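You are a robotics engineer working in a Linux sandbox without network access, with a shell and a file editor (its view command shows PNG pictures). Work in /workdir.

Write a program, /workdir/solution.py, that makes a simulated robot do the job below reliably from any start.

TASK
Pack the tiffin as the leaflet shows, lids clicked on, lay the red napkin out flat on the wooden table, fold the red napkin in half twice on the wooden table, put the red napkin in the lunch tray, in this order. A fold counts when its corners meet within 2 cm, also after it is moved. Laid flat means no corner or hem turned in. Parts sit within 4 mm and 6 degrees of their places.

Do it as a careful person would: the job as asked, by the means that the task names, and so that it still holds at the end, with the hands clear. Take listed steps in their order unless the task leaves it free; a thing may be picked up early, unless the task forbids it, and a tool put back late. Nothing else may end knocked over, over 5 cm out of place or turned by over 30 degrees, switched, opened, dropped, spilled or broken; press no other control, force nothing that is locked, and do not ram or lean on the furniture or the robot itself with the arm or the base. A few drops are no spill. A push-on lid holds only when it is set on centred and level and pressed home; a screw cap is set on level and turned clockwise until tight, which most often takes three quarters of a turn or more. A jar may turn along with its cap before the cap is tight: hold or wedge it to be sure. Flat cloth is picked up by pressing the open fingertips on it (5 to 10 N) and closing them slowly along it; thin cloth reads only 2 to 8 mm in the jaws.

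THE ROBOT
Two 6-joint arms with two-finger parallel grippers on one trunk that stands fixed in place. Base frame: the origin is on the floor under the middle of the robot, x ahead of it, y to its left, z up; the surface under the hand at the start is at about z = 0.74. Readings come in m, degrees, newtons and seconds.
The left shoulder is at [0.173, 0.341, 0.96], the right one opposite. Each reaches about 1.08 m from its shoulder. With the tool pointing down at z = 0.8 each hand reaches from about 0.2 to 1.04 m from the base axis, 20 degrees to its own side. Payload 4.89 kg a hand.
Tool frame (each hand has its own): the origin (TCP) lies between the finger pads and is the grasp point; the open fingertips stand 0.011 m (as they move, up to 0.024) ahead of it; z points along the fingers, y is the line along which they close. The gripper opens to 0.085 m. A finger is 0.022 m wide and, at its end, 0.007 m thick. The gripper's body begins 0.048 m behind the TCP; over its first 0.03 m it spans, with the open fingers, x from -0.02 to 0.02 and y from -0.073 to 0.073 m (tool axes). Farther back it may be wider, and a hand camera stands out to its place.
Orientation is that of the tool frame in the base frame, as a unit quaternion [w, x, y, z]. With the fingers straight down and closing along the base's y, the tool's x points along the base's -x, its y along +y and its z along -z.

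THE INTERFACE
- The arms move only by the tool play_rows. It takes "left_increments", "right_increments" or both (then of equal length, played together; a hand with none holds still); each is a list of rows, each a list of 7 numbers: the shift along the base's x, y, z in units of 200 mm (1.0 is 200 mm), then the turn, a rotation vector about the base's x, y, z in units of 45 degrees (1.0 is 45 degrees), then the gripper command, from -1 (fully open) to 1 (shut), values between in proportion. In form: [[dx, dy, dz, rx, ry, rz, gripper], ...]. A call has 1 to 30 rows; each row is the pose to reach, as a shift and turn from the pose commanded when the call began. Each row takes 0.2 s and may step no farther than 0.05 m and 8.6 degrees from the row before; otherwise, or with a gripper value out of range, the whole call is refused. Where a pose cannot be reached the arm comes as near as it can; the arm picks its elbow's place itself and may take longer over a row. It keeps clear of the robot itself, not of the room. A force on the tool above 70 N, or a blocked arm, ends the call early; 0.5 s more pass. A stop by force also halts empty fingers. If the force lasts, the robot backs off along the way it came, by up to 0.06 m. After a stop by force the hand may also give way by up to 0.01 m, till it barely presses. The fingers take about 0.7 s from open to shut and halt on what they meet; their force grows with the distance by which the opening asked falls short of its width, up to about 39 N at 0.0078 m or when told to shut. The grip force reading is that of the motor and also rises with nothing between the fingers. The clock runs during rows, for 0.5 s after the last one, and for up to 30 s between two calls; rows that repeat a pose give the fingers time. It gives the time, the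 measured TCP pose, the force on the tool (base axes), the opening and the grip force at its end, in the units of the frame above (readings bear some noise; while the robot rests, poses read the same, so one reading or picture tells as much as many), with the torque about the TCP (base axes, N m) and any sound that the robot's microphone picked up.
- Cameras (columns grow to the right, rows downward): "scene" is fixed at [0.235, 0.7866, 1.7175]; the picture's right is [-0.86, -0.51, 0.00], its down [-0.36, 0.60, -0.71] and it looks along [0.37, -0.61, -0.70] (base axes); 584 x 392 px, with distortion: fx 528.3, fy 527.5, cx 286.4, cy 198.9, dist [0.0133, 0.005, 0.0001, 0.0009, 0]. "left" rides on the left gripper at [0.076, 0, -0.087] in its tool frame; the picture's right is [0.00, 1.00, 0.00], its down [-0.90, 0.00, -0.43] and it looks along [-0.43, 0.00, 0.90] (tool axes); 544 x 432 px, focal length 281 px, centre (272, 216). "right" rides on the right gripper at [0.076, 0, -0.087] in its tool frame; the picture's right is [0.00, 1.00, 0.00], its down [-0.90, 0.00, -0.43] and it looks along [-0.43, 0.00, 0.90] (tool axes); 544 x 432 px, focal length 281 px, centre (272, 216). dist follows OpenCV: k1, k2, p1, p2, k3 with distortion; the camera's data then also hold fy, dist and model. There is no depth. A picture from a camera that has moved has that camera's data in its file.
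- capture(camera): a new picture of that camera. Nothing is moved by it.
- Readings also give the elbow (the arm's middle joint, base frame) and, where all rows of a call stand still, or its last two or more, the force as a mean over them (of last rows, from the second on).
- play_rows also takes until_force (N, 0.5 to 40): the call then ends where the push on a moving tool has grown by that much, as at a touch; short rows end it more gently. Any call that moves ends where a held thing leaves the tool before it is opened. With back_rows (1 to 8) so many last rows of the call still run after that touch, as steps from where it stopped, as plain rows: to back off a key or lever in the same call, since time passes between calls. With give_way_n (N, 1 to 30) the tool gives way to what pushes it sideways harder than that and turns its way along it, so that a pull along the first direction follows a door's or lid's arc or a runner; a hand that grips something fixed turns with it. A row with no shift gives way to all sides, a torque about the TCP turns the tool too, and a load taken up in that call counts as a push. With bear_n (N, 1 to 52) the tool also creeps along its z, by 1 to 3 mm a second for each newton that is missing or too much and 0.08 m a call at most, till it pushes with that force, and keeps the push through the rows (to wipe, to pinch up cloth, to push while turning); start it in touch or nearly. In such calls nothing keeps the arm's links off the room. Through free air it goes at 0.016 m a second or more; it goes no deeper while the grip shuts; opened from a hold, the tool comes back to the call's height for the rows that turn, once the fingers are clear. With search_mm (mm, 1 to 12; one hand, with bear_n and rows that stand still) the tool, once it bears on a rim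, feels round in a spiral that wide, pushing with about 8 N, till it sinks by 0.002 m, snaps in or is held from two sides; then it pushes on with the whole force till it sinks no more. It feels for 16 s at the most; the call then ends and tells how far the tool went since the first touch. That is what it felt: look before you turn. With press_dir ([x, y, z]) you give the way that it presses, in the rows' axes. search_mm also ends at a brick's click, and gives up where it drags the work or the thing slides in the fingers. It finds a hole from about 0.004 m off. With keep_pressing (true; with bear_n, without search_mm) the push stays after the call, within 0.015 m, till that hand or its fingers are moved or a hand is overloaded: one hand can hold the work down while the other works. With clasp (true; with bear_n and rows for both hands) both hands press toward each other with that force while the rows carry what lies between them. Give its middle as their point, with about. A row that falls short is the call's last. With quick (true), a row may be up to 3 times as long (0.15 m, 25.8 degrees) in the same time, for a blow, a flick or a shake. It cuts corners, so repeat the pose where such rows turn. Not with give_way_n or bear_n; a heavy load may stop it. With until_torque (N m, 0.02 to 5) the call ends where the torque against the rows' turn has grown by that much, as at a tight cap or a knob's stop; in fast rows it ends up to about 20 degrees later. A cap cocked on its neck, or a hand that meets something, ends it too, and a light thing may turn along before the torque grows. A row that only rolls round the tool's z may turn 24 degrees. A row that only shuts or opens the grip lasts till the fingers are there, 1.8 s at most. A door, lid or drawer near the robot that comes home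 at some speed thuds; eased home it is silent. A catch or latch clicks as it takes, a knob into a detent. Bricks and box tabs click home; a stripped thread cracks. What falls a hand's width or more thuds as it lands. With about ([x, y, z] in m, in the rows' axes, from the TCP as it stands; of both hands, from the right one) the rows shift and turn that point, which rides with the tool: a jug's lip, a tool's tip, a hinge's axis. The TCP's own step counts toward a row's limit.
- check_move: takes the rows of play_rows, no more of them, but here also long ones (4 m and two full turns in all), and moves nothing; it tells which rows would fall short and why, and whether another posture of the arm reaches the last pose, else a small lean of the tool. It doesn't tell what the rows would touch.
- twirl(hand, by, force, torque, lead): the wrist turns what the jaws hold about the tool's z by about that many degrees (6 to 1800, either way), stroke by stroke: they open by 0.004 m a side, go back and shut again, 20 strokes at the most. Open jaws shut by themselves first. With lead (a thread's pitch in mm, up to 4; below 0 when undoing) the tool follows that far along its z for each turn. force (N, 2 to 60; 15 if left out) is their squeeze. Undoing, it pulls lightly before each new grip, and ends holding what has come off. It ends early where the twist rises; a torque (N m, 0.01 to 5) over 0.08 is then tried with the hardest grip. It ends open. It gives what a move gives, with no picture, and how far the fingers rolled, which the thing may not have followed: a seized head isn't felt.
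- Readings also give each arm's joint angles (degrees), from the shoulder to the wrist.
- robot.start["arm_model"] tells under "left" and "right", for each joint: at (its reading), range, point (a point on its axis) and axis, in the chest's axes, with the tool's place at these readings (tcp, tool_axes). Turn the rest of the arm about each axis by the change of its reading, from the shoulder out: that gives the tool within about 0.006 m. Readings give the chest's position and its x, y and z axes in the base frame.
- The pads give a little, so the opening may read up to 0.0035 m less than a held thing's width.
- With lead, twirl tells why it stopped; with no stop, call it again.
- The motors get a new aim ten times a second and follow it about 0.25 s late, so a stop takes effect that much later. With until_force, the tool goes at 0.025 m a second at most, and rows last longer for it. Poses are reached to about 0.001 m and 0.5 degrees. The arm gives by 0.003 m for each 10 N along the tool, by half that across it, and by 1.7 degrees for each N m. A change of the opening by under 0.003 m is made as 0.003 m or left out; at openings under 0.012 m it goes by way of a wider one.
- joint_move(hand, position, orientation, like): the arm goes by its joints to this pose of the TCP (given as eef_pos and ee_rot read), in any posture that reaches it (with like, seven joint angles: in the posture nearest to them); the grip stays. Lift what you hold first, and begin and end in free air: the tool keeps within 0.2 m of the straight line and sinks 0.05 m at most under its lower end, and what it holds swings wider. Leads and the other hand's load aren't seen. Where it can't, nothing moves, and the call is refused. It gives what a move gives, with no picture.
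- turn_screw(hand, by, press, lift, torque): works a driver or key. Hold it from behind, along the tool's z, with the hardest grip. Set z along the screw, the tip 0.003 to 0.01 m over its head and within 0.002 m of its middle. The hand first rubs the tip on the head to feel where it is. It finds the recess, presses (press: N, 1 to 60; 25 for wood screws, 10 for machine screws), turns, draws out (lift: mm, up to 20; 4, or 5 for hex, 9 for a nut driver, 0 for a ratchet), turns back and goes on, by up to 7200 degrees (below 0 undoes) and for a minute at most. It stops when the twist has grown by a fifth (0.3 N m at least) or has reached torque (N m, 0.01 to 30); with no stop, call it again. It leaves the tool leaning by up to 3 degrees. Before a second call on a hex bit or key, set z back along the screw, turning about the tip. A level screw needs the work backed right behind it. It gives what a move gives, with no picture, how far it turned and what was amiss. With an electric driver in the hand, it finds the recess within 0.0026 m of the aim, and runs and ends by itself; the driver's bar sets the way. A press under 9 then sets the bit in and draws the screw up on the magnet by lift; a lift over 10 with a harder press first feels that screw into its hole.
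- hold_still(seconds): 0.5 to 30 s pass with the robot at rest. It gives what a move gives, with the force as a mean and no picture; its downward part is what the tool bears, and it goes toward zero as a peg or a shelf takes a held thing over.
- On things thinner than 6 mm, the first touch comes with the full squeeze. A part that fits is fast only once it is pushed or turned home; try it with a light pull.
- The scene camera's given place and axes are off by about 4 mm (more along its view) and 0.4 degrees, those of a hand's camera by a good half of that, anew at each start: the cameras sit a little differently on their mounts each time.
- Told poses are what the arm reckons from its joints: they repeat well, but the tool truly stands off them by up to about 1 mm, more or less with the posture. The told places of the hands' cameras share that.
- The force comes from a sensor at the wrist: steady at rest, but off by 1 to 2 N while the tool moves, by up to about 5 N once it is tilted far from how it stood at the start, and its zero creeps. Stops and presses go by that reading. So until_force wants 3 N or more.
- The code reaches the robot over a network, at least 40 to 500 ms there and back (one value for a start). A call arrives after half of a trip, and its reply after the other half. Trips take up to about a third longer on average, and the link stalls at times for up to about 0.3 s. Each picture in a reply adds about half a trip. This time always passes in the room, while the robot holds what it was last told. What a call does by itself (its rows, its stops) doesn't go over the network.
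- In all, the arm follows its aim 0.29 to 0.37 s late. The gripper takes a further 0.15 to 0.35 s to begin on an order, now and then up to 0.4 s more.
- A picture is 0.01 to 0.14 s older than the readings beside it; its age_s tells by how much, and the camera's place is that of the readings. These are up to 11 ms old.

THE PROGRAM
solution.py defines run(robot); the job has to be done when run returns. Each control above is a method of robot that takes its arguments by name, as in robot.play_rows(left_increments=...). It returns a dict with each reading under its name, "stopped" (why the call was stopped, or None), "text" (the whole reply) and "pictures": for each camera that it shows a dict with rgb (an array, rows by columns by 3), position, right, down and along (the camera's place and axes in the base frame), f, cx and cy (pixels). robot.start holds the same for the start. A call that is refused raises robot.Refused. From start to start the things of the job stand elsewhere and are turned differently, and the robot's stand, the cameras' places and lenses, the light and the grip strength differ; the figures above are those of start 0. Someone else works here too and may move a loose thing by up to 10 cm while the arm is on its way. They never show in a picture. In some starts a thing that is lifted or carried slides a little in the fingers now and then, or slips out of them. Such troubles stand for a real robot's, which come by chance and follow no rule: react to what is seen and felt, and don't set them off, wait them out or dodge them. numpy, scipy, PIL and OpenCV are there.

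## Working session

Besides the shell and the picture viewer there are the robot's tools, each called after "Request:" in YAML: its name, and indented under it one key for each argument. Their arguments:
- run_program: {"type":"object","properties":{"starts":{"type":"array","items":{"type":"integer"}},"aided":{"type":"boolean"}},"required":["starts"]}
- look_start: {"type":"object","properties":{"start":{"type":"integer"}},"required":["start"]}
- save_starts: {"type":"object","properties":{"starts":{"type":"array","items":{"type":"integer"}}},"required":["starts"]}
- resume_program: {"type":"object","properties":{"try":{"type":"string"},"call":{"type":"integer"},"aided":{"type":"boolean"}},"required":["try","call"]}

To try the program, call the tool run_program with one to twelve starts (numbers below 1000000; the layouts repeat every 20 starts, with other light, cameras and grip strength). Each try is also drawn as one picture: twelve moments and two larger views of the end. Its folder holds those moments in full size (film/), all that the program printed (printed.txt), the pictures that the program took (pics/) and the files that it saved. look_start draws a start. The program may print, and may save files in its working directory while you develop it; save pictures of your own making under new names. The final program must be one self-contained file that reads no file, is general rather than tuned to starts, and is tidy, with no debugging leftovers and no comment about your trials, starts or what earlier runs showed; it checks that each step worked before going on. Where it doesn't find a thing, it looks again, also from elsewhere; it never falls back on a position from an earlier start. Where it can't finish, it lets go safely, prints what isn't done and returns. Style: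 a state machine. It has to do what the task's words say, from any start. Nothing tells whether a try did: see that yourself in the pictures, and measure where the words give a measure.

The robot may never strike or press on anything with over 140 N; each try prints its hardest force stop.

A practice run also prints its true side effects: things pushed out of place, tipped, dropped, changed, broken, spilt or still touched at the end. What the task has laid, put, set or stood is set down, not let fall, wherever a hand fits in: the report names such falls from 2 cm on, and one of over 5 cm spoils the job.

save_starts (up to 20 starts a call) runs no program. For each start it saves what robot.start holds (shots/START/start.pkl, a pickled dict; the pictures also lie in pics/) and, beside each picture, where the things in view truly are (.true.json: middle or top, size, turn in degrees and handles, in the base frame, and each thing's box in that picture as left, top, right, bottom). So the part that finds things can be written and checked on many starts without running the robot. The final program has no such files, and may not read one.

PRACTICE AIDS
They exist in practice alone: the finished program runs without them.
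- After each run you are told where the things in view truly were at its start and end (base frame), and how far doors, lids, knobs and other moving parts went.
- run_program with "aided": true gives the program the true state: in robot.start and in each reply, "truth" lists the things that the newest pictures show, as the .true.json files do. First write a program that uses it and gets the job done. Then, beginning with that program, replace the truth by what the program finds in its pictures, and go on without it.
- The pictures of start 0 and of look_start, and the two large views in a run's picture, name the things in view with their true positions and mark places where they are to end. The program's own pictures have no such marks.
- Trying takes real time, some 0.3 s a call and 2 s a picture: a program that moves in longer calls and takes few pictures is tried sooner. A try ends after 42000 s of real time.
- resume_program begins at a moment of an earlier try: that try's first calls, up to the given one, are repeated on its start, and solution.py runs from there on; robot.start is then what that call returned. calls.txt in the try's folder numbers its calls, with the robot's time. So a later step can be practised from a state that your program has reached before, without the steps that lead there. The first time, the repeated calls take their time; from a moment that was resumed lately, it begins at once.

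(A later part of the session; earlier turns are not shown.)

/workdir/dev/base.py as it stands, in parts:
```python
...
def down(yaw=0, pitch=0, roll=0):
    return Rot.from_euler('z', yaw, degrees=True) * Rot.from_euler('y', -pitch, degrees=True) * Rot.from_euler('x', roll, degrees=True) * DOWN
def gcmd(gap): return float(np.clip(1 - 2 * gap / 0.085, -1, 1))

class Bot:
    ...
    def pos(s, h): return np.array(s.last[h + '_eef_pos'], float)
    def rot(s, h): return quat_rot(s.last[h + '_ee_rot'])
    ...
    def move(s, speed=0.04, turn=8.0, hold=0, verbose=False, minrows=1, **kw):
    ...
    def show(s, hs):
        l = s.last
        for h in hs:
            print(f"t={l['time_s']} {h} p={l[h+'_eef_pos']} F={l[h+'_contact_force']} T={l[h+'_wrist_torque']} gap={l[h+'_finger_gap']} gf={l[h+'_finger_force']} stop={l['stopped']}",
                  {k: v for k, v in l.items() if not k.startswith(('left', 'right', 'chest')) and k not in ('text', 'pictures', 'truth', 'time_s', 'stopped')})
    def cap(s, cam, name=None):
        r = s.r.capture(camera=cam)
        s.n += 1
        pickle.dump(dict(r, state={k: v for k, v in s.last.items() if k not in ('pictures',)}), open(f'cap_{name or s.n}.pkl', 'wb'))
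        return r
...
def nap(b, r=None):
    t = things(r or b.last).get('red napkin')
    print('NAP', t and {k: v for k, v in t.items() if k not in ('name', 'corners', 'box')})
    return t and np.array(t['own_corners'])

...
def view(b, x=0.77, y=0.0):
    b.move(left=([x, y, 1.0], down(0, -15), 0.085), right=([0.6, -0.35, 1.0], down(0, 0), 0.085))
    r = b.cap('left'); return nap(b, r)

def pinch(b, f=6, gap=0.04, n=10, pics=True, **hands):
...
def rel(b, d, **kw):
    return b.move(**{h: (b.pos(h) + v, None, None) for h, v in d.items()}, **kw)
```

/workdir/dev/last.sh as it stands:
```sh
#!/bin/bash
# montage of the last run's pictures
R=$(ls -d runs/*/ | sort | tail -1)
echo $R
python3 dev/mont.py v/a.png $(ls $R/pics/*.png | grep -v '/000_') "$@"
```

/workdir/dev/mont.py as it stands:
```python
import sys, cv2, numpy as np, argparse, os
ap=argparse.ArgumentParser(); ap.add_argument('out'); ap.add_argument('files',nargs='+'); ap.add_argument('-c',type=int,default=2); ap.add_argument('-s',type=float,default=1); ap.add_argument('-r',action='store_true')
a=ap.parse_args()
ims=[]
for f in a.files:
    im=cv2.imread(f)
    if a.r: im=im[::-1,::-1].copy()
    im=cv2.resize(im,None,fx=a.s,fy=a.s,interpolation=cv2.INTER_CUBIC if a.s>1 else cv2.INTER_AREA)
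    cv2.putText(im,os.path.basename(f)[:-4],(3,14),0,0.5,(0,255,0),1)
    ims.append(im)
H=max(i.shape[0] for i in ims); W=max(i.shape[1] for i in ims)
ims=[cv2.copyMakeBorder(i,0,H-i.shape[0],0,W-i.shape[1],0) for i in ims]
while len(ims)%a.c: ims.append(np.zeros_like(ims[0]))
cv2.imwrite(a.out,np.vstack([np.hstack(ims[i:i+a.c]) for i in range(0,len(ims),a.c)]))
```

View /workdir/v/a.png

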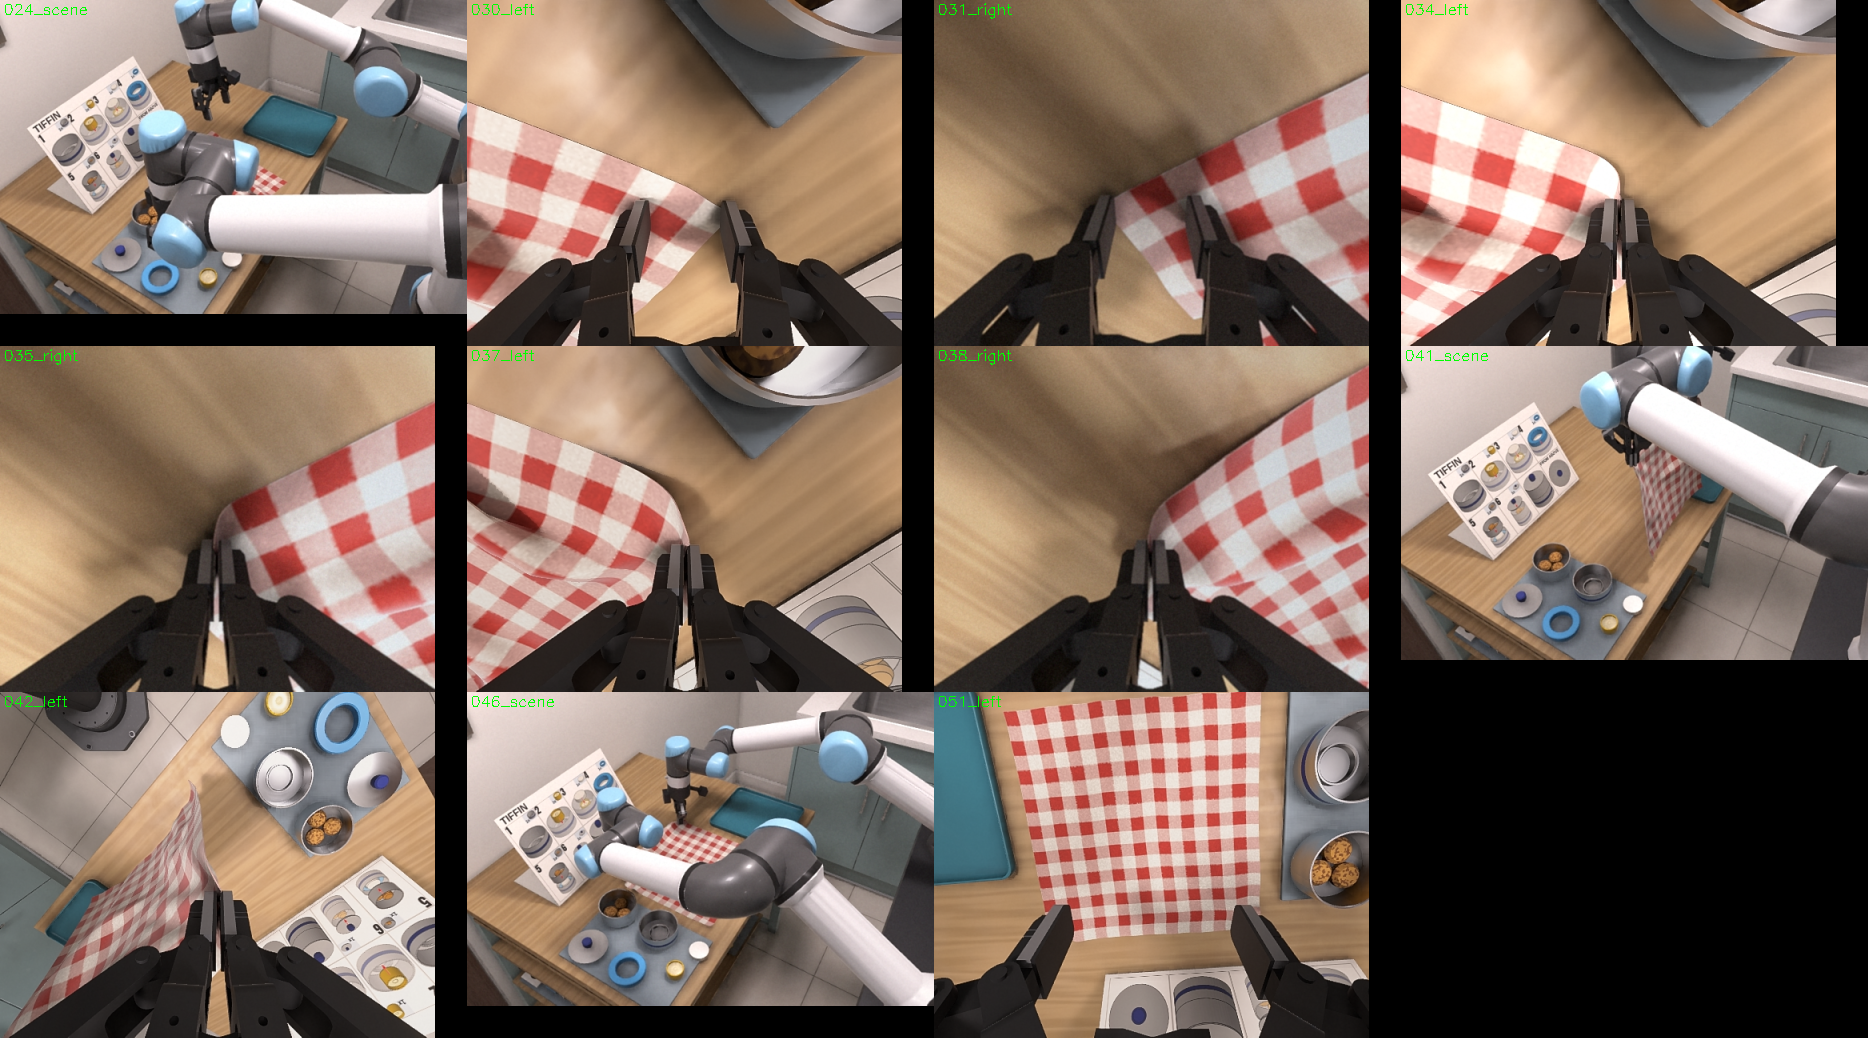

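```bash
cd /workdir; head -14 runs/006_start0/printed.txt; tail -2 runs/006_start0/calls.txt
python3 - <<'E'
s=open('dev/base.py').read()
s+='''
def path(b, paths, hold=0, **kw):
    """paths: hand -> list of (pos, rot, gap)"""
    n = len(next(iter(paths.values())))
    for i in range(0, n, 30):
        args = {}
        for h, P in paths.items():
            p0, R0 = b.pos(h), b.rot(h)
            args[h + '_increments'] = [[*map(float, (np.array(p) - p0) / 0.2), *map(float, (R * R0.inv()).as_rotvec(degrees=True) / 45), gcmd(g)] for p, R, g in P[i:i + 30]]
            b.gap[h] = P[i:i + 30][-1][2]
        b.last = b.r.play_rows(**args, **kw); b.show(paths)
        if b.last['stopped']: break
def tip(p, R): return np.array(p) - R.apply([0, 0, 0.024])
def wrot(axis, deg): return Rot.from_rotvec(np.array(axis, float) / np.linalg.norm(axis) * deg, degrees=True)
'''
s=s.replace("b.move(left=([x, y, 1.0], down(0, -15), 0.085), right=([0.6, -0.35, 1.0], down(0, 0), 0.085))","b.move(left=([x, y, 1.03], down(0, -15), 0.085), right=([0.6, -0.35, 1.0], down(0, 0), 0.085))\n    b.move(left=([x, y, 1.03], down(0, -15), 0.085))")
open('dev/base.py','w').write(s)
E
cat > dev/e3.py <<'E'
def run(robot):
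    b = Bot(robot)
    c = np.array([[0.9, 0.175, 0.741], [0.907, -0.165, 0.741], [0.566, -0.176, 0.741], [0.572, 0.172, 0.748]])[:, :2]
    b.move(left=([0.85, 0.15, 0.9], down(-45), 0.04), right=([0.85, -0.15, 0.9], down(45), 0.04))
    a = dict(left=c[0] + [-0.018, -0.018], right=c[1] + [-0.018, 0.018])
    pinch(b, n=8, pics=False, left=(a['left'], -45), right=(a['right'], 45))
    e = dict(left=c[3] + [0.018, -0.018], right=c[2] + [0.018, 0.018])
    P = {}
    for h, yaw in (('left', -45), ('right', 45)):
        P[h] = []
        for t in np.linspace(0, 1, 31)[1:]:
            s = (1 - np.cos(np.pi * t)) / 2
            xy = a[h] + (e[h] - a[h]) * s
            z = 0.742 + 0.008 * t + 0.11 * np.sin(np.pi * t)
            R = wrot([0, 1, 0], -30 * s) * down(yaw * (1 - s))
            P[h].append((tip([*xy, z], R), R, 0.0))
    path(b, P)
    nap(b, b.cap('left')); b.cap('right'); b.cap('scene')
    b.move(left=(None, None, 0.03), right=(None, None, 0.03), minrows=3)
    nap(b, b.cap('left'))
    rel(b, dict(left=[-0.03,0,0.08], right=[-0.03,0,0.08]), speed=0.02)
    nap(b, b.cap('left'))
    view(b, 0.72)
E
cat dev/base.py dev/e3.py > solution.py
```

```text
t=28.8 right p=[0.8009, -0.1497, 0.9508] F=[0.7, 0.2, -0.4] T=[-0.05, 0.1, 0.0] gap=0.0397 gf=0.0 stop=None {}
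t=31.8 left p=[0.8755, 0.1453, 0.8495] F=[0.1, 0.3, -0.9] T=[-0.07, 0.01, 0.0] gap=0.0403 gf=0.2 stop=None {}
t=31.8 right p=[0.8722, -0.1361, 0.85] F=[-0.2, -1.0, -0.1] T=[0.14, -0.02, 0.0] gap=0.0397 gf=0.0 stop=None {}
t=33.7 left p=[0.8764, 0.1464, 0.7696] F=[0.0, 0.1, -0.1] T=[-0.05, 0.0, 0.0] gap=0.0403 gf=0.1 stop=None {}
t=33.7 right p=[0.8726, -0.1355, 0.7694] F=[-0.5, -1.1, -0.5] T=[0.16, -0.06, 0.01] gap=0.0397 gf=0.0 stop=None {}
t=36.0 left p=[0.8767, 0.1462, 0.7633] F=[-1.6, 0.2, 5.0] T=[0.03, 0.01, -0.01] gap=0.0406 gf=0.5 stop=None {}
t=36.0 right p=[0.873, -0.1357, 0.7639] F=[1.4, 0.0, 6.5] T=[0.13, 0.16, 0.0] gap=0.04 gf=0.8 stop=None {}
t=47.0 left p=[0.8772, 0.1464, 0.7652] F=[-0.4, -1.5, 6.3] T=[0.0, -0.02, 0.0] gap=0.0026 gf=7.5 stop=None {}
t=47.0 right p=[0.8728, -0.1355, 0.7655] F=[-1.2, -0.1, 5.6] T=[-0.03, -0.03, -0.01] gap=0.0019 gf=38.8 stop=None {}
NAP {'centre': [0.749, 0.008, 0.748], 'top_z': 0.78, 'own_corners': [[0.885, 0.149, 0.74], [0.878, -0.142, 0.74], [0.56, -0.079, 0.741], [0.581, 0.07, 0.741]], 'lies_open': 0.66}
t=49.0 left p=[0.8767, 0.1465, 0.8016] F=[0.1, -0.8, -1.5] T=[0.11, 0.01, -0.01] gap=0.0019 gf=5.9 stop=None {}
t=49.0 right p=[0.8724, -0.1362, 0.8023] F=[-0.4, -0.6, 0.1] T=[0.09, -0.04, -0.02] gap=0.0019 gf=38.6 stop=None {}
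NAP {'centre': [0.752, 0.006, 0.751], 'top_z': 0.796, 'own_corners': [[0.881, 0.144, 0.775], [0.878, -0.144, 0.774], [0.563, -0.083, 0.741], [0.585, 0.067, 0.741]], 'lies_open': 0.66}
t=53.5 left p=[0.6197, 0.1551, 1.1505] F=[0.0, -1.0, -1.0] T=[0.04, -0.02, -0.01] gap=0.0019 gf=6.0 stop=None {}
39 67.6 s play_rows
40 67.7 s capture
```

Request:
resume_program:
  try: "runs/006_start0"
  call: 40
  aided: true

```text
start 0: the program ran to its end; ended at 96 s after 16 calls; force stops 0; side effects: none; picture: runs/007_start0/film.png
truly, at the start (base frame, m): bottom tiffin tin middle [0.676, 0.269, 0.771], turned -90.0 degrees; mini mayo tub middle [0.575, 0.343, 0.762], turned 104.0 degrees; cooling ring middle [0.681, 0.401, 0.758], turned -90.0 degrees; cutlet tin middle [0.814, 0.269, 0.773], turned -90.0 degrees; white tub lid middle [0.556, 0.26, 0.755], turned -48.0 degrees; tiffin lid middle [0.814, 0.399, 0.765], turned -90.0 degrees; red napkin middle [0.734, 0.007, 0.754], its own corners [[0.901, 0.091, 0.741], [0.894, -0.089, 0.744], [0.569, -0.078, 0.741], [0.573, 0.087, 0.742]], 40% lying open; wooden table top [0.892, 0.005, 0.74], turned -90.0 degrees; lunch tray top [0.665, -0.324, 0.744], turned -89.0 degrees; lunch tray middle [0.665, -0.324, 0.749], turned -89.0 degrees
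truly, at the end (base frame, m): bottom tiffin tin middle [0.676, 0.269, 0.771], turned -90.0 degrees; mini mayo tub middle [0.575, 0.343, 0.762], turned 104.0 degrees; cooling ring middle [0.681, 0.401, 0.758], turned -90.0 degrees; cutlet tin middle [0.814, 0.269, 0.773], turned -90.0 degrees; white tub lid middle [0.556, 0.26, 0.755], turned -48.0 degrees; tiffin lid middle [0.814, 0.399, 0.765], turned -90.0 degrees; red napkin middle [0.637, -0.008, 0.743], its own corners [[0.599, 0.153, 0.75], [0.6, -0.165, 0.743], [0.557, -0.177, 0.741], [0.593, 0.168, 0.745]], 39% lying open; wooden table top [0.892, 0.005, 0.74], turned -90.0 degrees; lunch tray top [0.665, -0.324, 0.744], turned -89.0 degrees; lunch tray middle [0.665, -0.324, 0.749], turned -89.0 degrees; tiffin leaflet middle [1.081, 0.125, 0.873], turned -90.0 degrees; tiffin board middle [0.706, 0.333, 0.744], turned -90.0 degrees
1 stop=None {}
t=73.2 right p=[0.8894, -0.1475, 0.7689] F=[0.2, -0.4, 0.1] T=[0.07, 0.04, 0.01] gap=0.0403 gf=0.0 stop=None {}
t=75.6 left p=[0.8822, 0.1563, 0.7632] F=[-1.6, 0.0, 6.9] T=[0.06, 0.06, 0.0] gap=0.0403 gf=0.6 stop=None {}
t=75.6 right p=[0.8894, -0.147, 0.7637] F=[-0.4, -1.0, 4.9] T=[0.08, 0.1, 0.0] gap=0.0406 gf=0.6 stop=None {}
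t=80.5 left p=[0.8822, 0.1554, 0.7652] F=[-0.2, -2.9, 5.7] T=[-0.07, -0.04, -0.03] gap=0.0019 gf=38.9 stop=None {}
t=80.5 right p=[0.8891, -0.1456, 0.7655] F=[0.6, 1.8, 5.8] T=[0.13, 0.13, -0.03] gap=0.0019 gf=38.8 stop=None {}
NAP {'centre': [0.757, 0.003, 0.741], 'top_z': 0.76, 'own_corners': [[0.892, 0.161, 0.74], [0.894, -0.15, 0.74], [0.58, -0.174, 0.741], [0.587, 0.172, 0.747]], 'lies_open': 0.93}
t=87.2 left p=[0.577, 0.1483, 0.7685] F=[-0.5, -22.8, 0.6] T=[-0.21, -0.05, -0.62] gap=0.0029 gf=39.1 stop=None {}
t=87.2 right p=[0.5722, -0.1523, 0.7693] F=[1.5, 22.1, 5.0] T=[0.26, 0.06, 0.64] gap=0.0026 gf=38.6 stop=None {}
NAP {'centre': [0.634, -0.007, 0.746], 'top_z': 0.782, 'own_corners': [[0.595, 0.154, 0.743], [0.588, -0.159, 0.745], [0.561, -0.181, 0.741], [0.593, 0.171, 0.742]], 'lies_open': 0.39}
t=90.4 left p=[0.5761, 0.1429, 0.7688] F=[0.4, -1.2, -1.1] T=[0.14, -0.01, 0.01] gap=0.0096 gf=0.0 stop=None {}
t=90.4 right p=[0.5718, -0.1475, 0.7708] F=[-0.4, -0.3, 0.9] T=[0.05, 0.02, 0.02] gap=0.0099 gf=0.0 stop=None {}
NAP {'centre': [0.636, -0.008, 0.744], 'top_z': 0.772, 'own_corners': [[0.595, 0.152, 0.745], [0.593, -0.156, 0.744], [0.557, -0.176, 0.741], [0.592, 0.168, 0.743]], 'lies_open': 0.39}
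t=92.2 left p=[0.5472, 0.1555, 0.8471] F=[0.2, -0.6, -1.6] T=[0.03, -0.06, -0.07] gap=0.0294 gf=0.1 stop=None {}
t=92.2 right p=[0.5421, -0.1601, 0.8468] F=[-0.5, -1.2, 0.2] T=[0.16, -0.04, 0.08] gap=0.0301 gf=0.0 stop=None {}
NAP {'centre': [0.637, -0.008, 0.743], 'top_z': 0.772, 'own_corners': [[0.599, 0.153, 0.75], [0.6, -0.165, 0.743], [0.557, -0.177, 0.741], [0.593, 0.168, 0.745]], 'lies_open': 0.39}
t=94.7 left p=[0.7204, -0.001, 1.03] F=[0.3, -0.3, -0.5] T=[0.03, 0.03, 0.02] gap=0.0851 gf=0.1 stop=None {}
t=94.7 right p=[0.5996, -0.3499, 1.0006] F=[-0.5, -0.5, -0.1] T=[0.07, -0.04, 0.0] gap=0.0851 gf=0.1 stop=None {}
t=95.6 left p=[0.7201, 0.0007, 1.0303] F=[-0.4, 0.0, -0.1] T=[0.0, -0.1, 0.04] gap=0.0851 gf=0.0 stop=None {}
NAP {'centre': [0.637, -0.008, 0.743], 'top_z': 0.772, 'own_corners': [[0.599, 0.153, 0.75], [0.6, -0.165, 0.743], [0.557, -0.177, 0.741], [0.593, 0.168, 0.745]], 'lies_open': 0.39}
```

```bash
cd /workdir; dev/last.sh -c 3 -r
```

```text
runs/007_start0/
```

View /workdir/v/a.png

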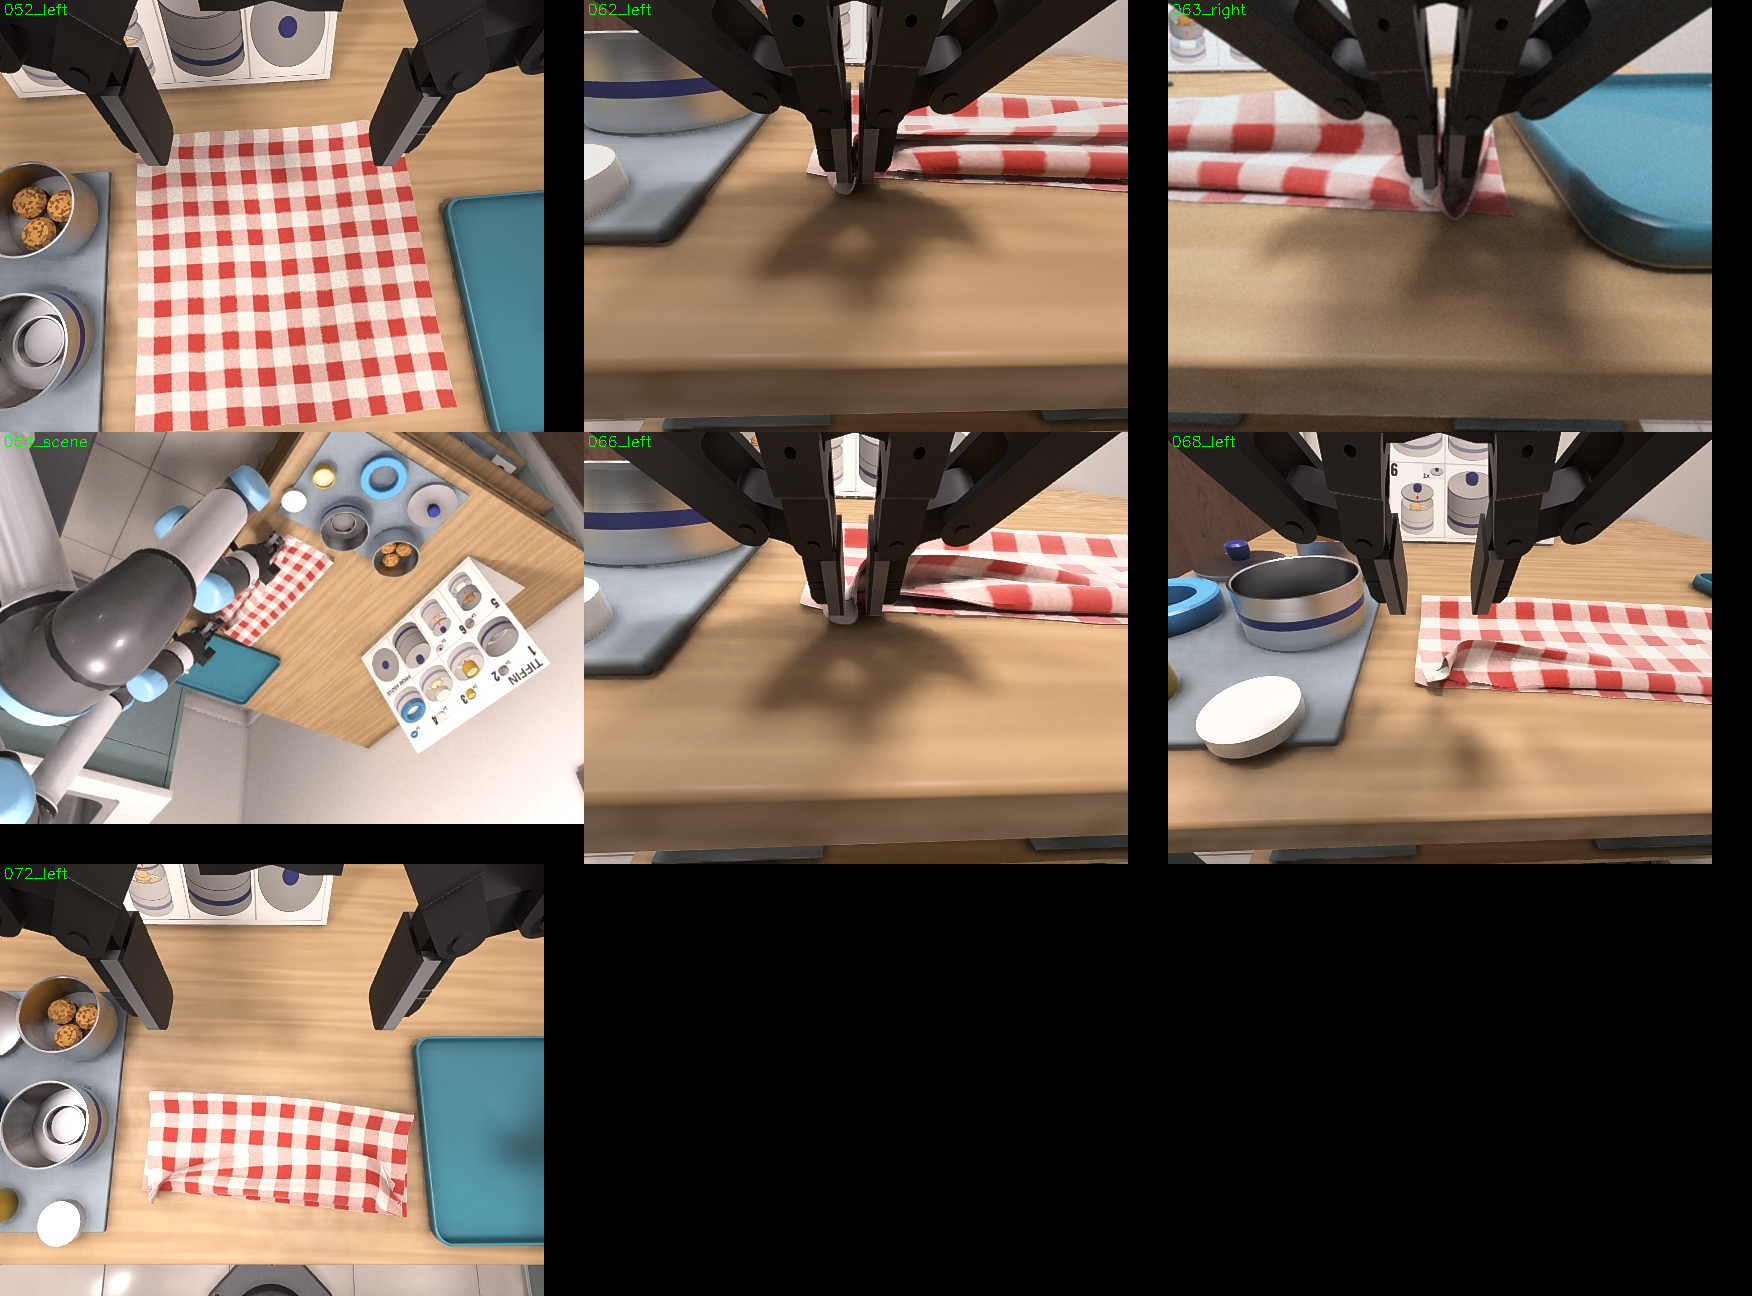

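```bash
cd /workdir; cat > dev/e3.py <<'E'
def run(robot):
    b = Bot(robot)
    c = np.array([[0.9, 0.175, 0.741], [0.907, -0.165, 0.741], [0.566, -0.176, 0.741], [0.572, 0.172, 0.748]])[:, :2]
    b.move(left=([0.74, 0.16, 0.95], down(90), 0.04), right=([0.74, -0.16, 0.95], down(-90), 0.04))
    a = dict(left=(c[0] + c[3]) / 2 + [0, -0.02], right=(c[1] + c[2]) / 2 + [0, 0.02])
    pinch(b, n=6, pics=False, left=(a['left'], 90), right=(a['right'], -90))
    b.cap('left')
    rel(b, dict(left=[0,0,0.10], right=[0,0,0.10]), speed=0.015); nap(b)
    rel(b, dict(left=[-0.08,0,0.08], right=[-0.08,0,0.08]), speed=0.015)
    nap(b, b.cap('scene'))
    rel(b, dict(left=[0.19,0,-0.172], right=[0.19,0,-0.172]), speed=0.015)
    nap(b, b.cap('left'))
    b.move(left=(None, None, 0.03), right=(None, None, 0.03), minrows=1, hold=1)
    rel(b, dict(left=[0.02,0,0.12], right=[0.02,0,0.12]), speed=0.02)
    c = view(b, 0.76)
    m = c[:, :2].mean(0) + [0.087, 0]
    pinch(b, n=6, pics=False, left=(m, 0))
    b.cap('left')
    b.move(right=([0.55, -0.2, 0.86], down(45, 45), 0.085))
    rel(b, dict(left=[0,0,0.10]), speed=0.015); nap(b, b.cap('right'))
    rel(b, dict(left=[0,0.08,0.08]), speed=0.015); nap(b, b.cap('right'))
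    b.move(right=([0.5, -0.35, 0.9], down(45, 45), 0.085))
    rel(b, dict(left=[0,-0.19,-0.172]), speed=0.015); nap(b, b.cap('right'))
    b.move(left=(None, None, 0.03), minrows=1, hold=1)
    rel(b, dict(left=[0,-0.02,0.12]), speed=0.02)
    c = view(b, 0.76)
E
cat dev/base.py dev/e3.py > solution.py
```

```text
(no output)
```

Request:
resume_program:
  try: "runs/006_start0"
  call: 40
  aided: true

```text
start 0: the program ran to its end; ended at 131 s after 34 calls; force stops 0; side effects: none; picture: runs/008_start0/film.png
truly, at the start (base frame, m): bottom tiffin tin middle [0.676, 0.269, 0.771], turned -90.0 degrees; mini mayo tub middle [0.575, 0.343, 0.762], turned 104.0 degrees; cooling ring middle [0.681, 0.401, 0.758], turned -90.0 degrees; cutlet tin middle [0.814, 0.269, 0.773], turned -90.0 degrees; white tub lid middle [0.556, 0.26, 0.755], turned -48.0 degrees; tiffin lid middle [0.814, 0.399, 0.765], turned -90.0 degrees; red napkin middle [0.734, 0.007, 0.754], its own corners [[0.901, 0.091, 0.741], [0.894, -0.089, 0.744], [0.569, -0.078, 0.741], [0.573, 0.087, 0.742]], 40% lying open; wooden table top [0.892, 0.005, 0.74], turned -90.0 degrees; lunch tray top [0.665, -0.324, 0.744], turned -89.0 degrees; lunch tray middle [0.665, -0.324, 0.749], turned -89.0 degrees
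truly, at the end (base frame, m): bottom tiffin tin middle [0.676, 0.269, 0.771], turned -90.0 degrees; mini mayo tub middle [0.575, 0.343, 0.762], turned 104.0 degrees; cooling ring middle [0.681, 0.401, 0.758], turned -90.0 degrees; cutlet tin middle [0.814, 0.269, 0.773], turned -90.0 degrees; white tub lid middle [0.556, 0.26, 0.755], turned -48.0 degrees; tiffin lid middle [0.814, 0.399, 0.765], turned -90.0 degrees; red napkin middle [0.769, -0.015, 0.752], its own corners [[0.74, 0.155, 0.741], [0.775, -0.115, 0.741], [0.702, 0.039, 0.748], [0.713, 0.055, 0.753]], 26% lying open; wooden table top [0.892, 0.005, 0.74], turned -90.0 degrees; lunch tray top [0.665, -0.324, 0.744], turned -89.0 degrees; lunch tray middle [0.665, -0.324, 0.749], turned -89.0 degrees; tiffin leaflet middle [1.081, 0.125, 0.873], turned -90.0 degrees; tiffin board middle [0.706, 0.333, 0.744], turned -90.0 degrees
': 0.51}
t=102.5 left p=[0.7747, 0.0002, 0.8509] F=[-0.2, -0.1, -0.6] T=[0.02, -0.03, -0.02] gap=0.04 gf=0.2 stop=None {}
t=104.2 left p=[0.7748, 0.0005, 0.7684] F=[-0.1, 0.0, -0.4] T=[-0.02, -0.03, 0.01] gap=0.04 gf=0.1 stop=None {}
t=106.6 left p=[0.7749, -0.0001, 0.7635] F=[-1.7, 0.2, 5.8] T=[0.12, 0.02, 0.03] gap=0.04 gf=1.3 stop=None {}
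t=110.5 left p=[0.7753, 0.0004, 0.7654] F=[0.2, 1.7, 4.8] T=[0.03, 0.01, -0.02] gap=0.0016 gf=36.2 stop=None {}
NAP {'centre': [0.767, 0.0, 0.742], 'top_z': 0.766, 'own_corners': [[0.679, 0.167, 0.741], [0.692, -0.174, 0.746], [0.678, -0.155, 0.752], [0.702, 0.163, 0.748]], 'lies_open': 0.48}
t=113.1 right p=[0.5499, -0.2, 0.8603] F=[-0.1, -1.2, 0.5] T=[0.09, 0.01, 0.08] gap=0.0851 gf=0.1 stop=None {}
t=115.3 left p=[0.7748, 0.0001, 0.8624] F=[0.7, 0.1, -1.5] T=[-0.02, 0.1, 0.0] gap=0.0016 gf=36.6 stop=None {}
NAP {'centre': [0.762, 0.0, 0.764], 'top_z': 0.852, 'own_corners': [[0.684, 0.169, 0.741], [0.696, -0.173, 0.751], [0.661, -0.083, 0.741], [0.688, 0.105, 0.747]], 'lies_open': 0.42}
t=117.7 left p=[0.7749, 0.0802, 0.9419] F=[0.0, -0.4, -0.9] T=[0.02, -0.01, -0.02] gap=0.0016 gf=36.7 stop=None {}
NAP {'centre': [0.765, 0.061, 0.806], 'top_z': 0.932, 'own_corners': [[0.685, 0.17, 0.741], [0.772, -0.108, 0.754], [0.697, 0.06, 0.751], [0.699, 0.088, 0.758]], 'lies_open': 0.24}
t=119.5 right p=[0.4999, -0.3499, 0.8998] F=[-1.0, -1.1, 0.4] T=[0.1, -0.04, 0.0] gap=0.0851 gf=0.0 stop=None {}
t=124.0 left p=[0.7748, -0.1094, 0.7699] F=[-0.4, -0.4, 0.6] T=[0.06, -0.01, -0.01] gap=0.0016 gf=36.5 stop=None {}
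NAP {'centre': [0.769, -0.017, 0.752], 'top_z': 0.778, 'own_corners': [[0.741, 0.154, 0.741], [0.777, -0.114, 0.741], [0.703, 0.039, 0.747], [0.712, 0.052, 0.757]], 'lies_open': 0.26}
t=125.6 left p=[0.7748, -0.1094, 0.77] F=[-0.2, -0.4, -0.4] T=[0.04, -0.04, -0.01] gap=0.0294 gf=0.0 stop=None {}
t=127.8 left p=[0.7742, -0.1297, 0.89] F=[-0.4, 0.4, -0.6] T=[-0.05, -0.07, -0.02] gap=0.0294 gf=0.1 stop=None {}
t=129.7 left p=[0.7642, -0.04, 0.9861] F=[-0.1, 0.1, -0.2] T=[-0.01, -0.02, 0.03] gap=0.0717 gf=0.1 stop=None {}
t=129.7 right p=[0.5746, -0.3501, 0.9751] F=[0.0, -0.4, 1.1] T=[0.04, 0.02, 0.0] gap=0.0851 gf=0.1 stop=None {}
t=131.3 left p=[0.7603, -0.0253, 0.9996] F=[0.0, 0.5, 0.2] T=[-0.06, -0.04, 0.04] gap=0.0851 gf=0.0 stop=None {}
NAP {'centre': [0.769, -0.015, 0.752], 'top_z': 0.779, 'own_corners': [[0.74, 0.155, 0.741], [0.775, -0.115, 0.741], [0.702, 0.039, 0.748], [0.713, 0.055, 0.753]], 'lies_open': 0.26}
```

```bash
cd /workdir; dev/last.sh -c 4 -r -s 0.85; cut -c1-220 $(ls -d runs/*/ | tail -1)/printed.txt | head -32 | tail -25
```

```text
runs/008_start0/
t=77.3 right p=[0.7367, -0.1506, 0.7638] F=[-1.5, -0.8, 4.8] T=[0.07, -0.02, 0.0] gap=0.0406 gf=0.6 stop=None {}
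t=82.2 left p=[0.7361, 0.1536, 0.7652] F=[-2.2, 0.2, 8.0] T=[0.1, 0.02, 0.02] gap=0.0019 gf=38.6 stop=None {}
t=82.2 right p=[0.737, -0.1508, 0.7656] F=[0.6, -0.8, 6.0] T=[0.16, -0.14, -0.01] gap=0.0019 gf=37.5 stop=None {}
NAP {'centre': [0.743, 0.003, 0.742], 'top_z': 0.762, 'own_corners': [[0.903, 0.176, 0.741], [0.892, -0.17, 0.741], [0.58, -0.176, 0.741], [0.591, 0.176, 0.748]], 'lies_open': 0.9}
t=85.4 left p=[0.7365, 0.1537, 0.8615] F=[0.0, -0.1, -0.8] T=[-0.01, -0.03, -0.01] gap=0.0019 gf=38.1 stop=None {}
t=85.4 right p=[0.7364, -0.151, 0.8618] F=[0.2, -0.1, -0.1] T=[0.02, 0.05, -0.01] gap=0.0019 gf=37.3 stop=None {}
NAP {'centre': [0.742, 0.002, 0.774], 'top_z': 0.851, 'own_corners': [[0.853, 0.168, 0.741], [0.836, -0.173, 0.741], [0.625, -0.17, 0.741], [0.65, 0.177, 0.745]], 'lies_open': 0.59}
t=87.7 left p=[0.6562, 0.1538, 0.9417] F=[0.4, -0.2, -0.9] T=[0.01, 0.01, 0.0] gap=0.0019 gf=38.4 stop=None {}
t=87.7 right p=[0.656, -0.1508, 0.9417] F=[0.1, -0.6, -0.2] T=[0.09, 0.04, -0.02] gap=0.0019 gf=37.6 stop=None {}
NAP {'centre': [0.656, 0.002, 0.837], 'top_z': 0.932, 'own_corners': [[0.664, 0.171, 0.745], [0.642, -0.166, 0.765], [0.631, -0.169, 0.756], [0.643, 0.172, 0.773]], 'lies_open': 0.09}
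t=92.1 left p=[0.8464, 0.1537, 0.7696] F=[0.2, 0.0, -0.1] T=[-0.02, 0.06, 0.0] gap=0.0019 gf=38.5 stop=None {}
t=92.1 right p=[0.8465, -0.1511, 0.7702] F=[-0.4, -0.8, 0.3] T=[0.1, -0.01, -0.01] gap=0.0019 gf=37.2 stop=None {}
NAP {'centre': [0.768, 0.002, 0.742], 'top_z': 0.759, 'own_corners': [[0.677, 0.172, 0.741], [0.691, -0.176, 0.746], [0.683, -0.173, 0.753], [0.702, 0.178, 0.748]], 'lies_open': 0.49}
t=94.0 left p=[0.8462, 0.1536, 0.7695] F=[0.3, 0.0, -0.1] T=[-0.02, 0.05, -0.01] gap=0.0301 gf=0.0 stop=None {}
t=94.0 right p=[0.8465, -0.1512, 0.7704] F=[-0.3, -0.5, 0.6] T=[0.04, -0.04, -0.01] gap=0.0301 gf=0.0 stop=None {}
t=96.1 left p=[0.867, 0.1539, 0.889] F=[-0.1, -0.6, -0.7] T=[0.07, -0.01, -0.01] gap=0.0301 gf=0.1 stop=None {}
t=96.1 right p=[0.8665, -0.1511, 0.8902] F=[0.2, 0.0, -0.1] T=[-0.02, 0.03, -0.03] gap=0.0301 gf=0.0 stop=None {}
t=99.0 left p=[0.7696, 0.0158, 1.0149] F=[-0.1, 0.2, -0.9] T=[-0.03, 0.0, 0.04] gap=0.0813 gf=0.1 stop=None {}
t=99.0 right p=[0.6223, -0.3332, 0.9911] F=[0.2, -0.9, 0.1] T=[0.12, 0.02, 0.0] gap=0.0813 gf=0.0 stop=None {}
t=100.6 left p=[0.7653, 0.0136, 1.0181] F=[-0.5, 0.9, -0.6] T=[-0.12, -0.08, 0.06] gap=0.0851 gf=0.1 stop=None {}
NAP {'centre': [0.768, 0.002, 0.742], 'top_z': 0.756, 'own_corners': [[0.677, 0.172, 0.741], [0.69, -0.176, 0.745], [0.682, -0.173, 0.752], [0.702, 0.178, 0.748]], 'lies_open': 0.51}
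t=102.5 left p=[0.7747, 0.0002, 0.8509] F=[-0.2, -0.1, -0.6] T=[0.02, -0.03, -0.02] gap=0.04 gf=0.2 stop=None {}
t=104.2 left p=[0.7748, 0.0005, 0.7684] F=[-0.1, 0.0, -0.4] T=[-0.02, -0.03, 0.01] gap=0.04 gf=0.1 stop=None {}
t=106.6 left p=[0.7749, -0.0001, 0.7635] F=[-1.7, 0.2, 5.8] T=[0.12, 0.02, 0.03] gap=0.04 gf=1.3 stop=None {}
t=110.5 left p=[0.7753, 0.0004, 0.7654] F=[0.2, 1.7, 4.8] T=[0.03, 0.01, -0.02] gap=0.0016 gf=36.2 stop=None {}
```

View /workdir/v/a.png

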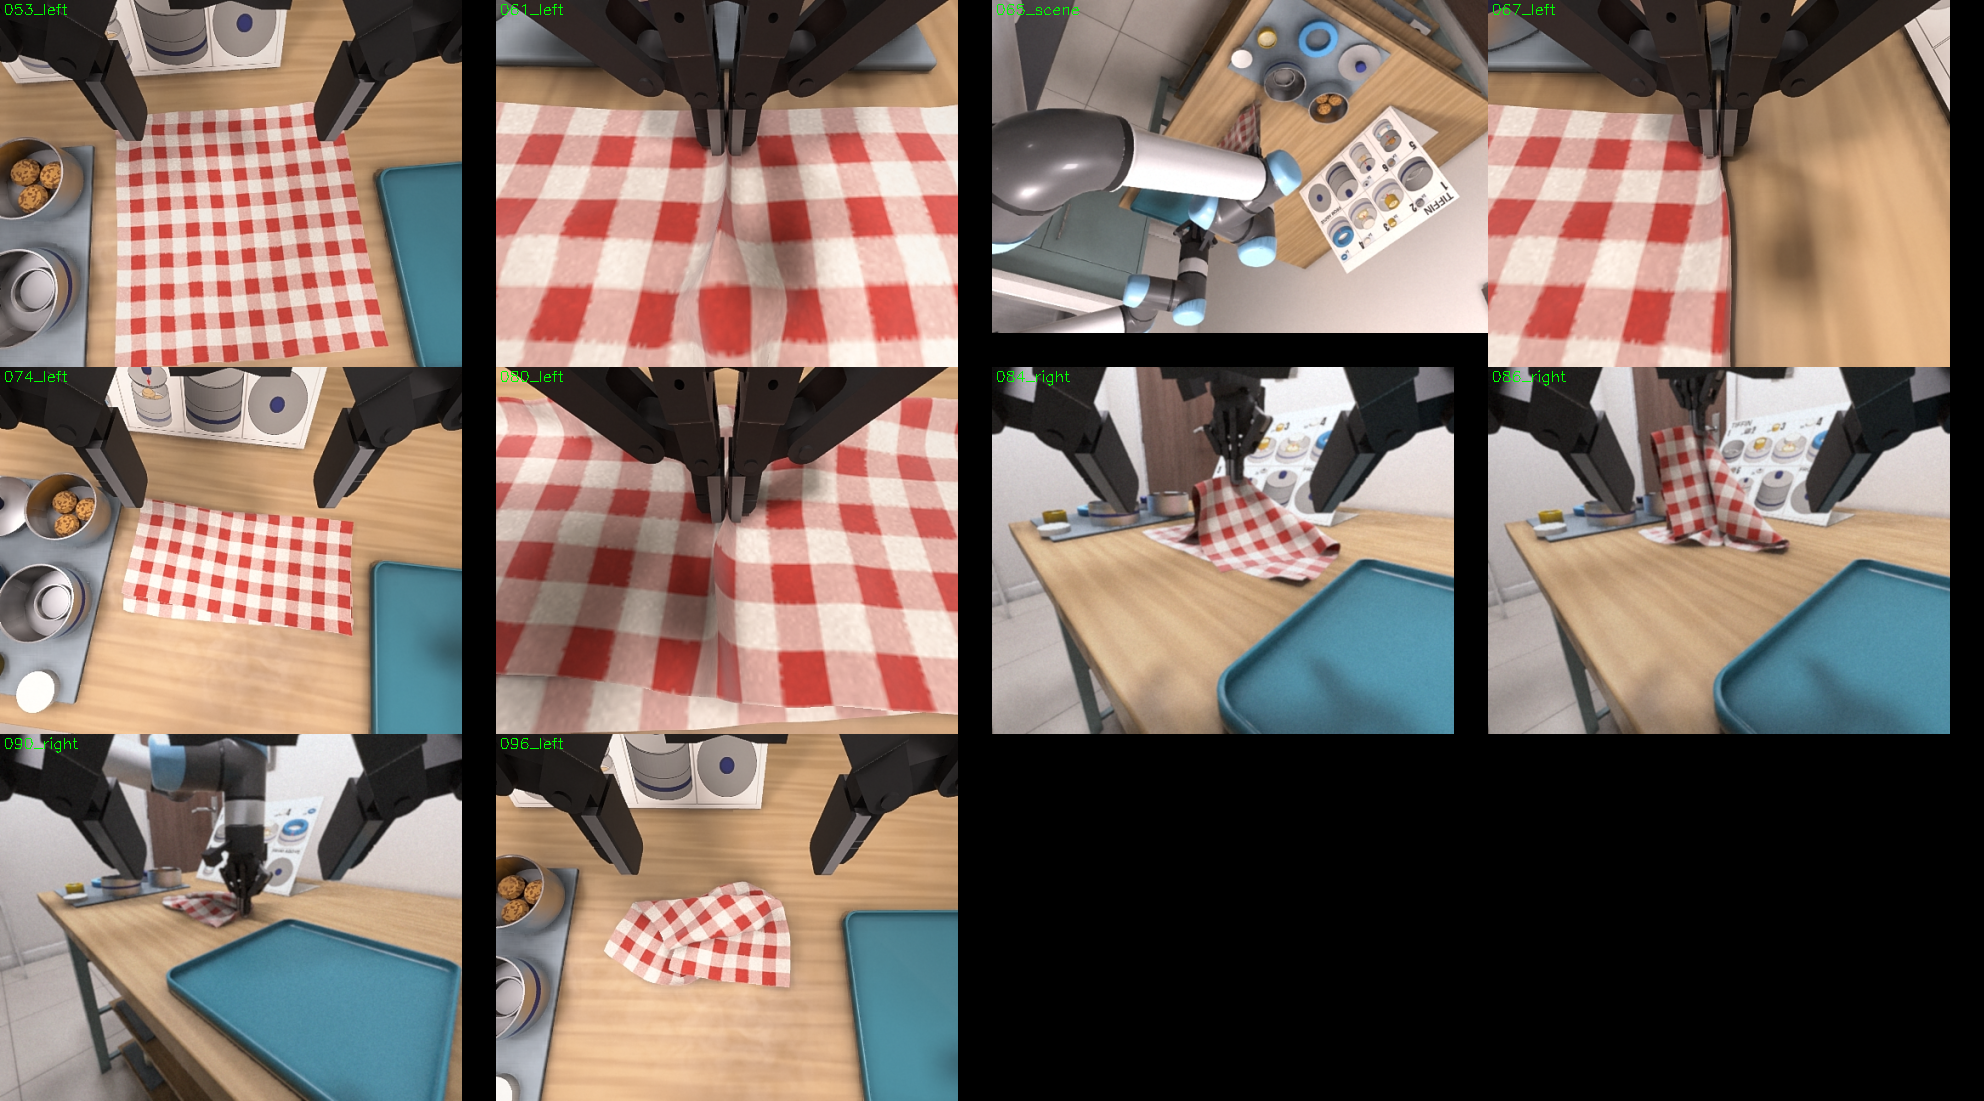

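```bash
cd /workdir; grep -n "100\.\|99\." runs/008_start0/calls.txt; cat > dev/e3.py <<'E'
def test(b, name, xy, yaw, f, gap, n=6, shift=(0,0)):
    print('#####', name)
    h = 'left'
    b.quiet = True
    b.move(left=([*xy, 0.80], down(yaw), gap))
    b.move(left=([*xy, 0.769], down(yaw), gap), speed=0.02)
    b.move(left=(None, None, None), minrows=8, bear_n=f)
    b.quiet = False
    b.move(left=(b.pos(h) + [*shift, 0], None, 0.0), minrows=n, hold=2, bear_n=f)
    rel(b, dict(left=[0,0,0.025]), speed=0.01)
    nap(b, b.cap('left'))
    b.quiet = True
    rel(b, dict(left=[0,0,-0.02]), speed=0.01)
    b.move(left=(b.pos(h) - [*shift, 0.004], None, gap), minrows=2, hold=2)
    rel(b, dict(left=[0,0,0.04]), speed=0.02)
def run(robot):
    b = Bot(robot)
    test(b, 'hard 15', [0.715, -0.10], 0, 15, 0.04)
    test(b, 'hard 30', [0.715, -0.04], 0, 30, 0.04)
    test(b, 'edge scoop', [0.77, -0.168], 0, 6, 0.04, shift=(0, 0.02))
    test(b, 'edge sym', [0.77, 0.165], 0, 6, 0.04)
    test(b, 'straddle', [0.697, 0.06], 0, 8, 0.04)
    view(b, 0.76)
E
sed -i 's/        l = s.last$/        l = s.last\n        if getattr(s, "quiet", 0) and not l["stopped"]: return/' dev/base.py
sed -i 's/right=(\[0.6, -0.35, 1.0\], down(0, 0), 0.085))/right=([0.55, -0.42, 1.0], down(0, 0), 0.085))/' dev/base.py
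cat dev/base.py dev/e3.py > solution.py
```

```text
54:54 99.0 s play_rows
55:55 100.6 s play_rows
56:56 100.7 s capture
```

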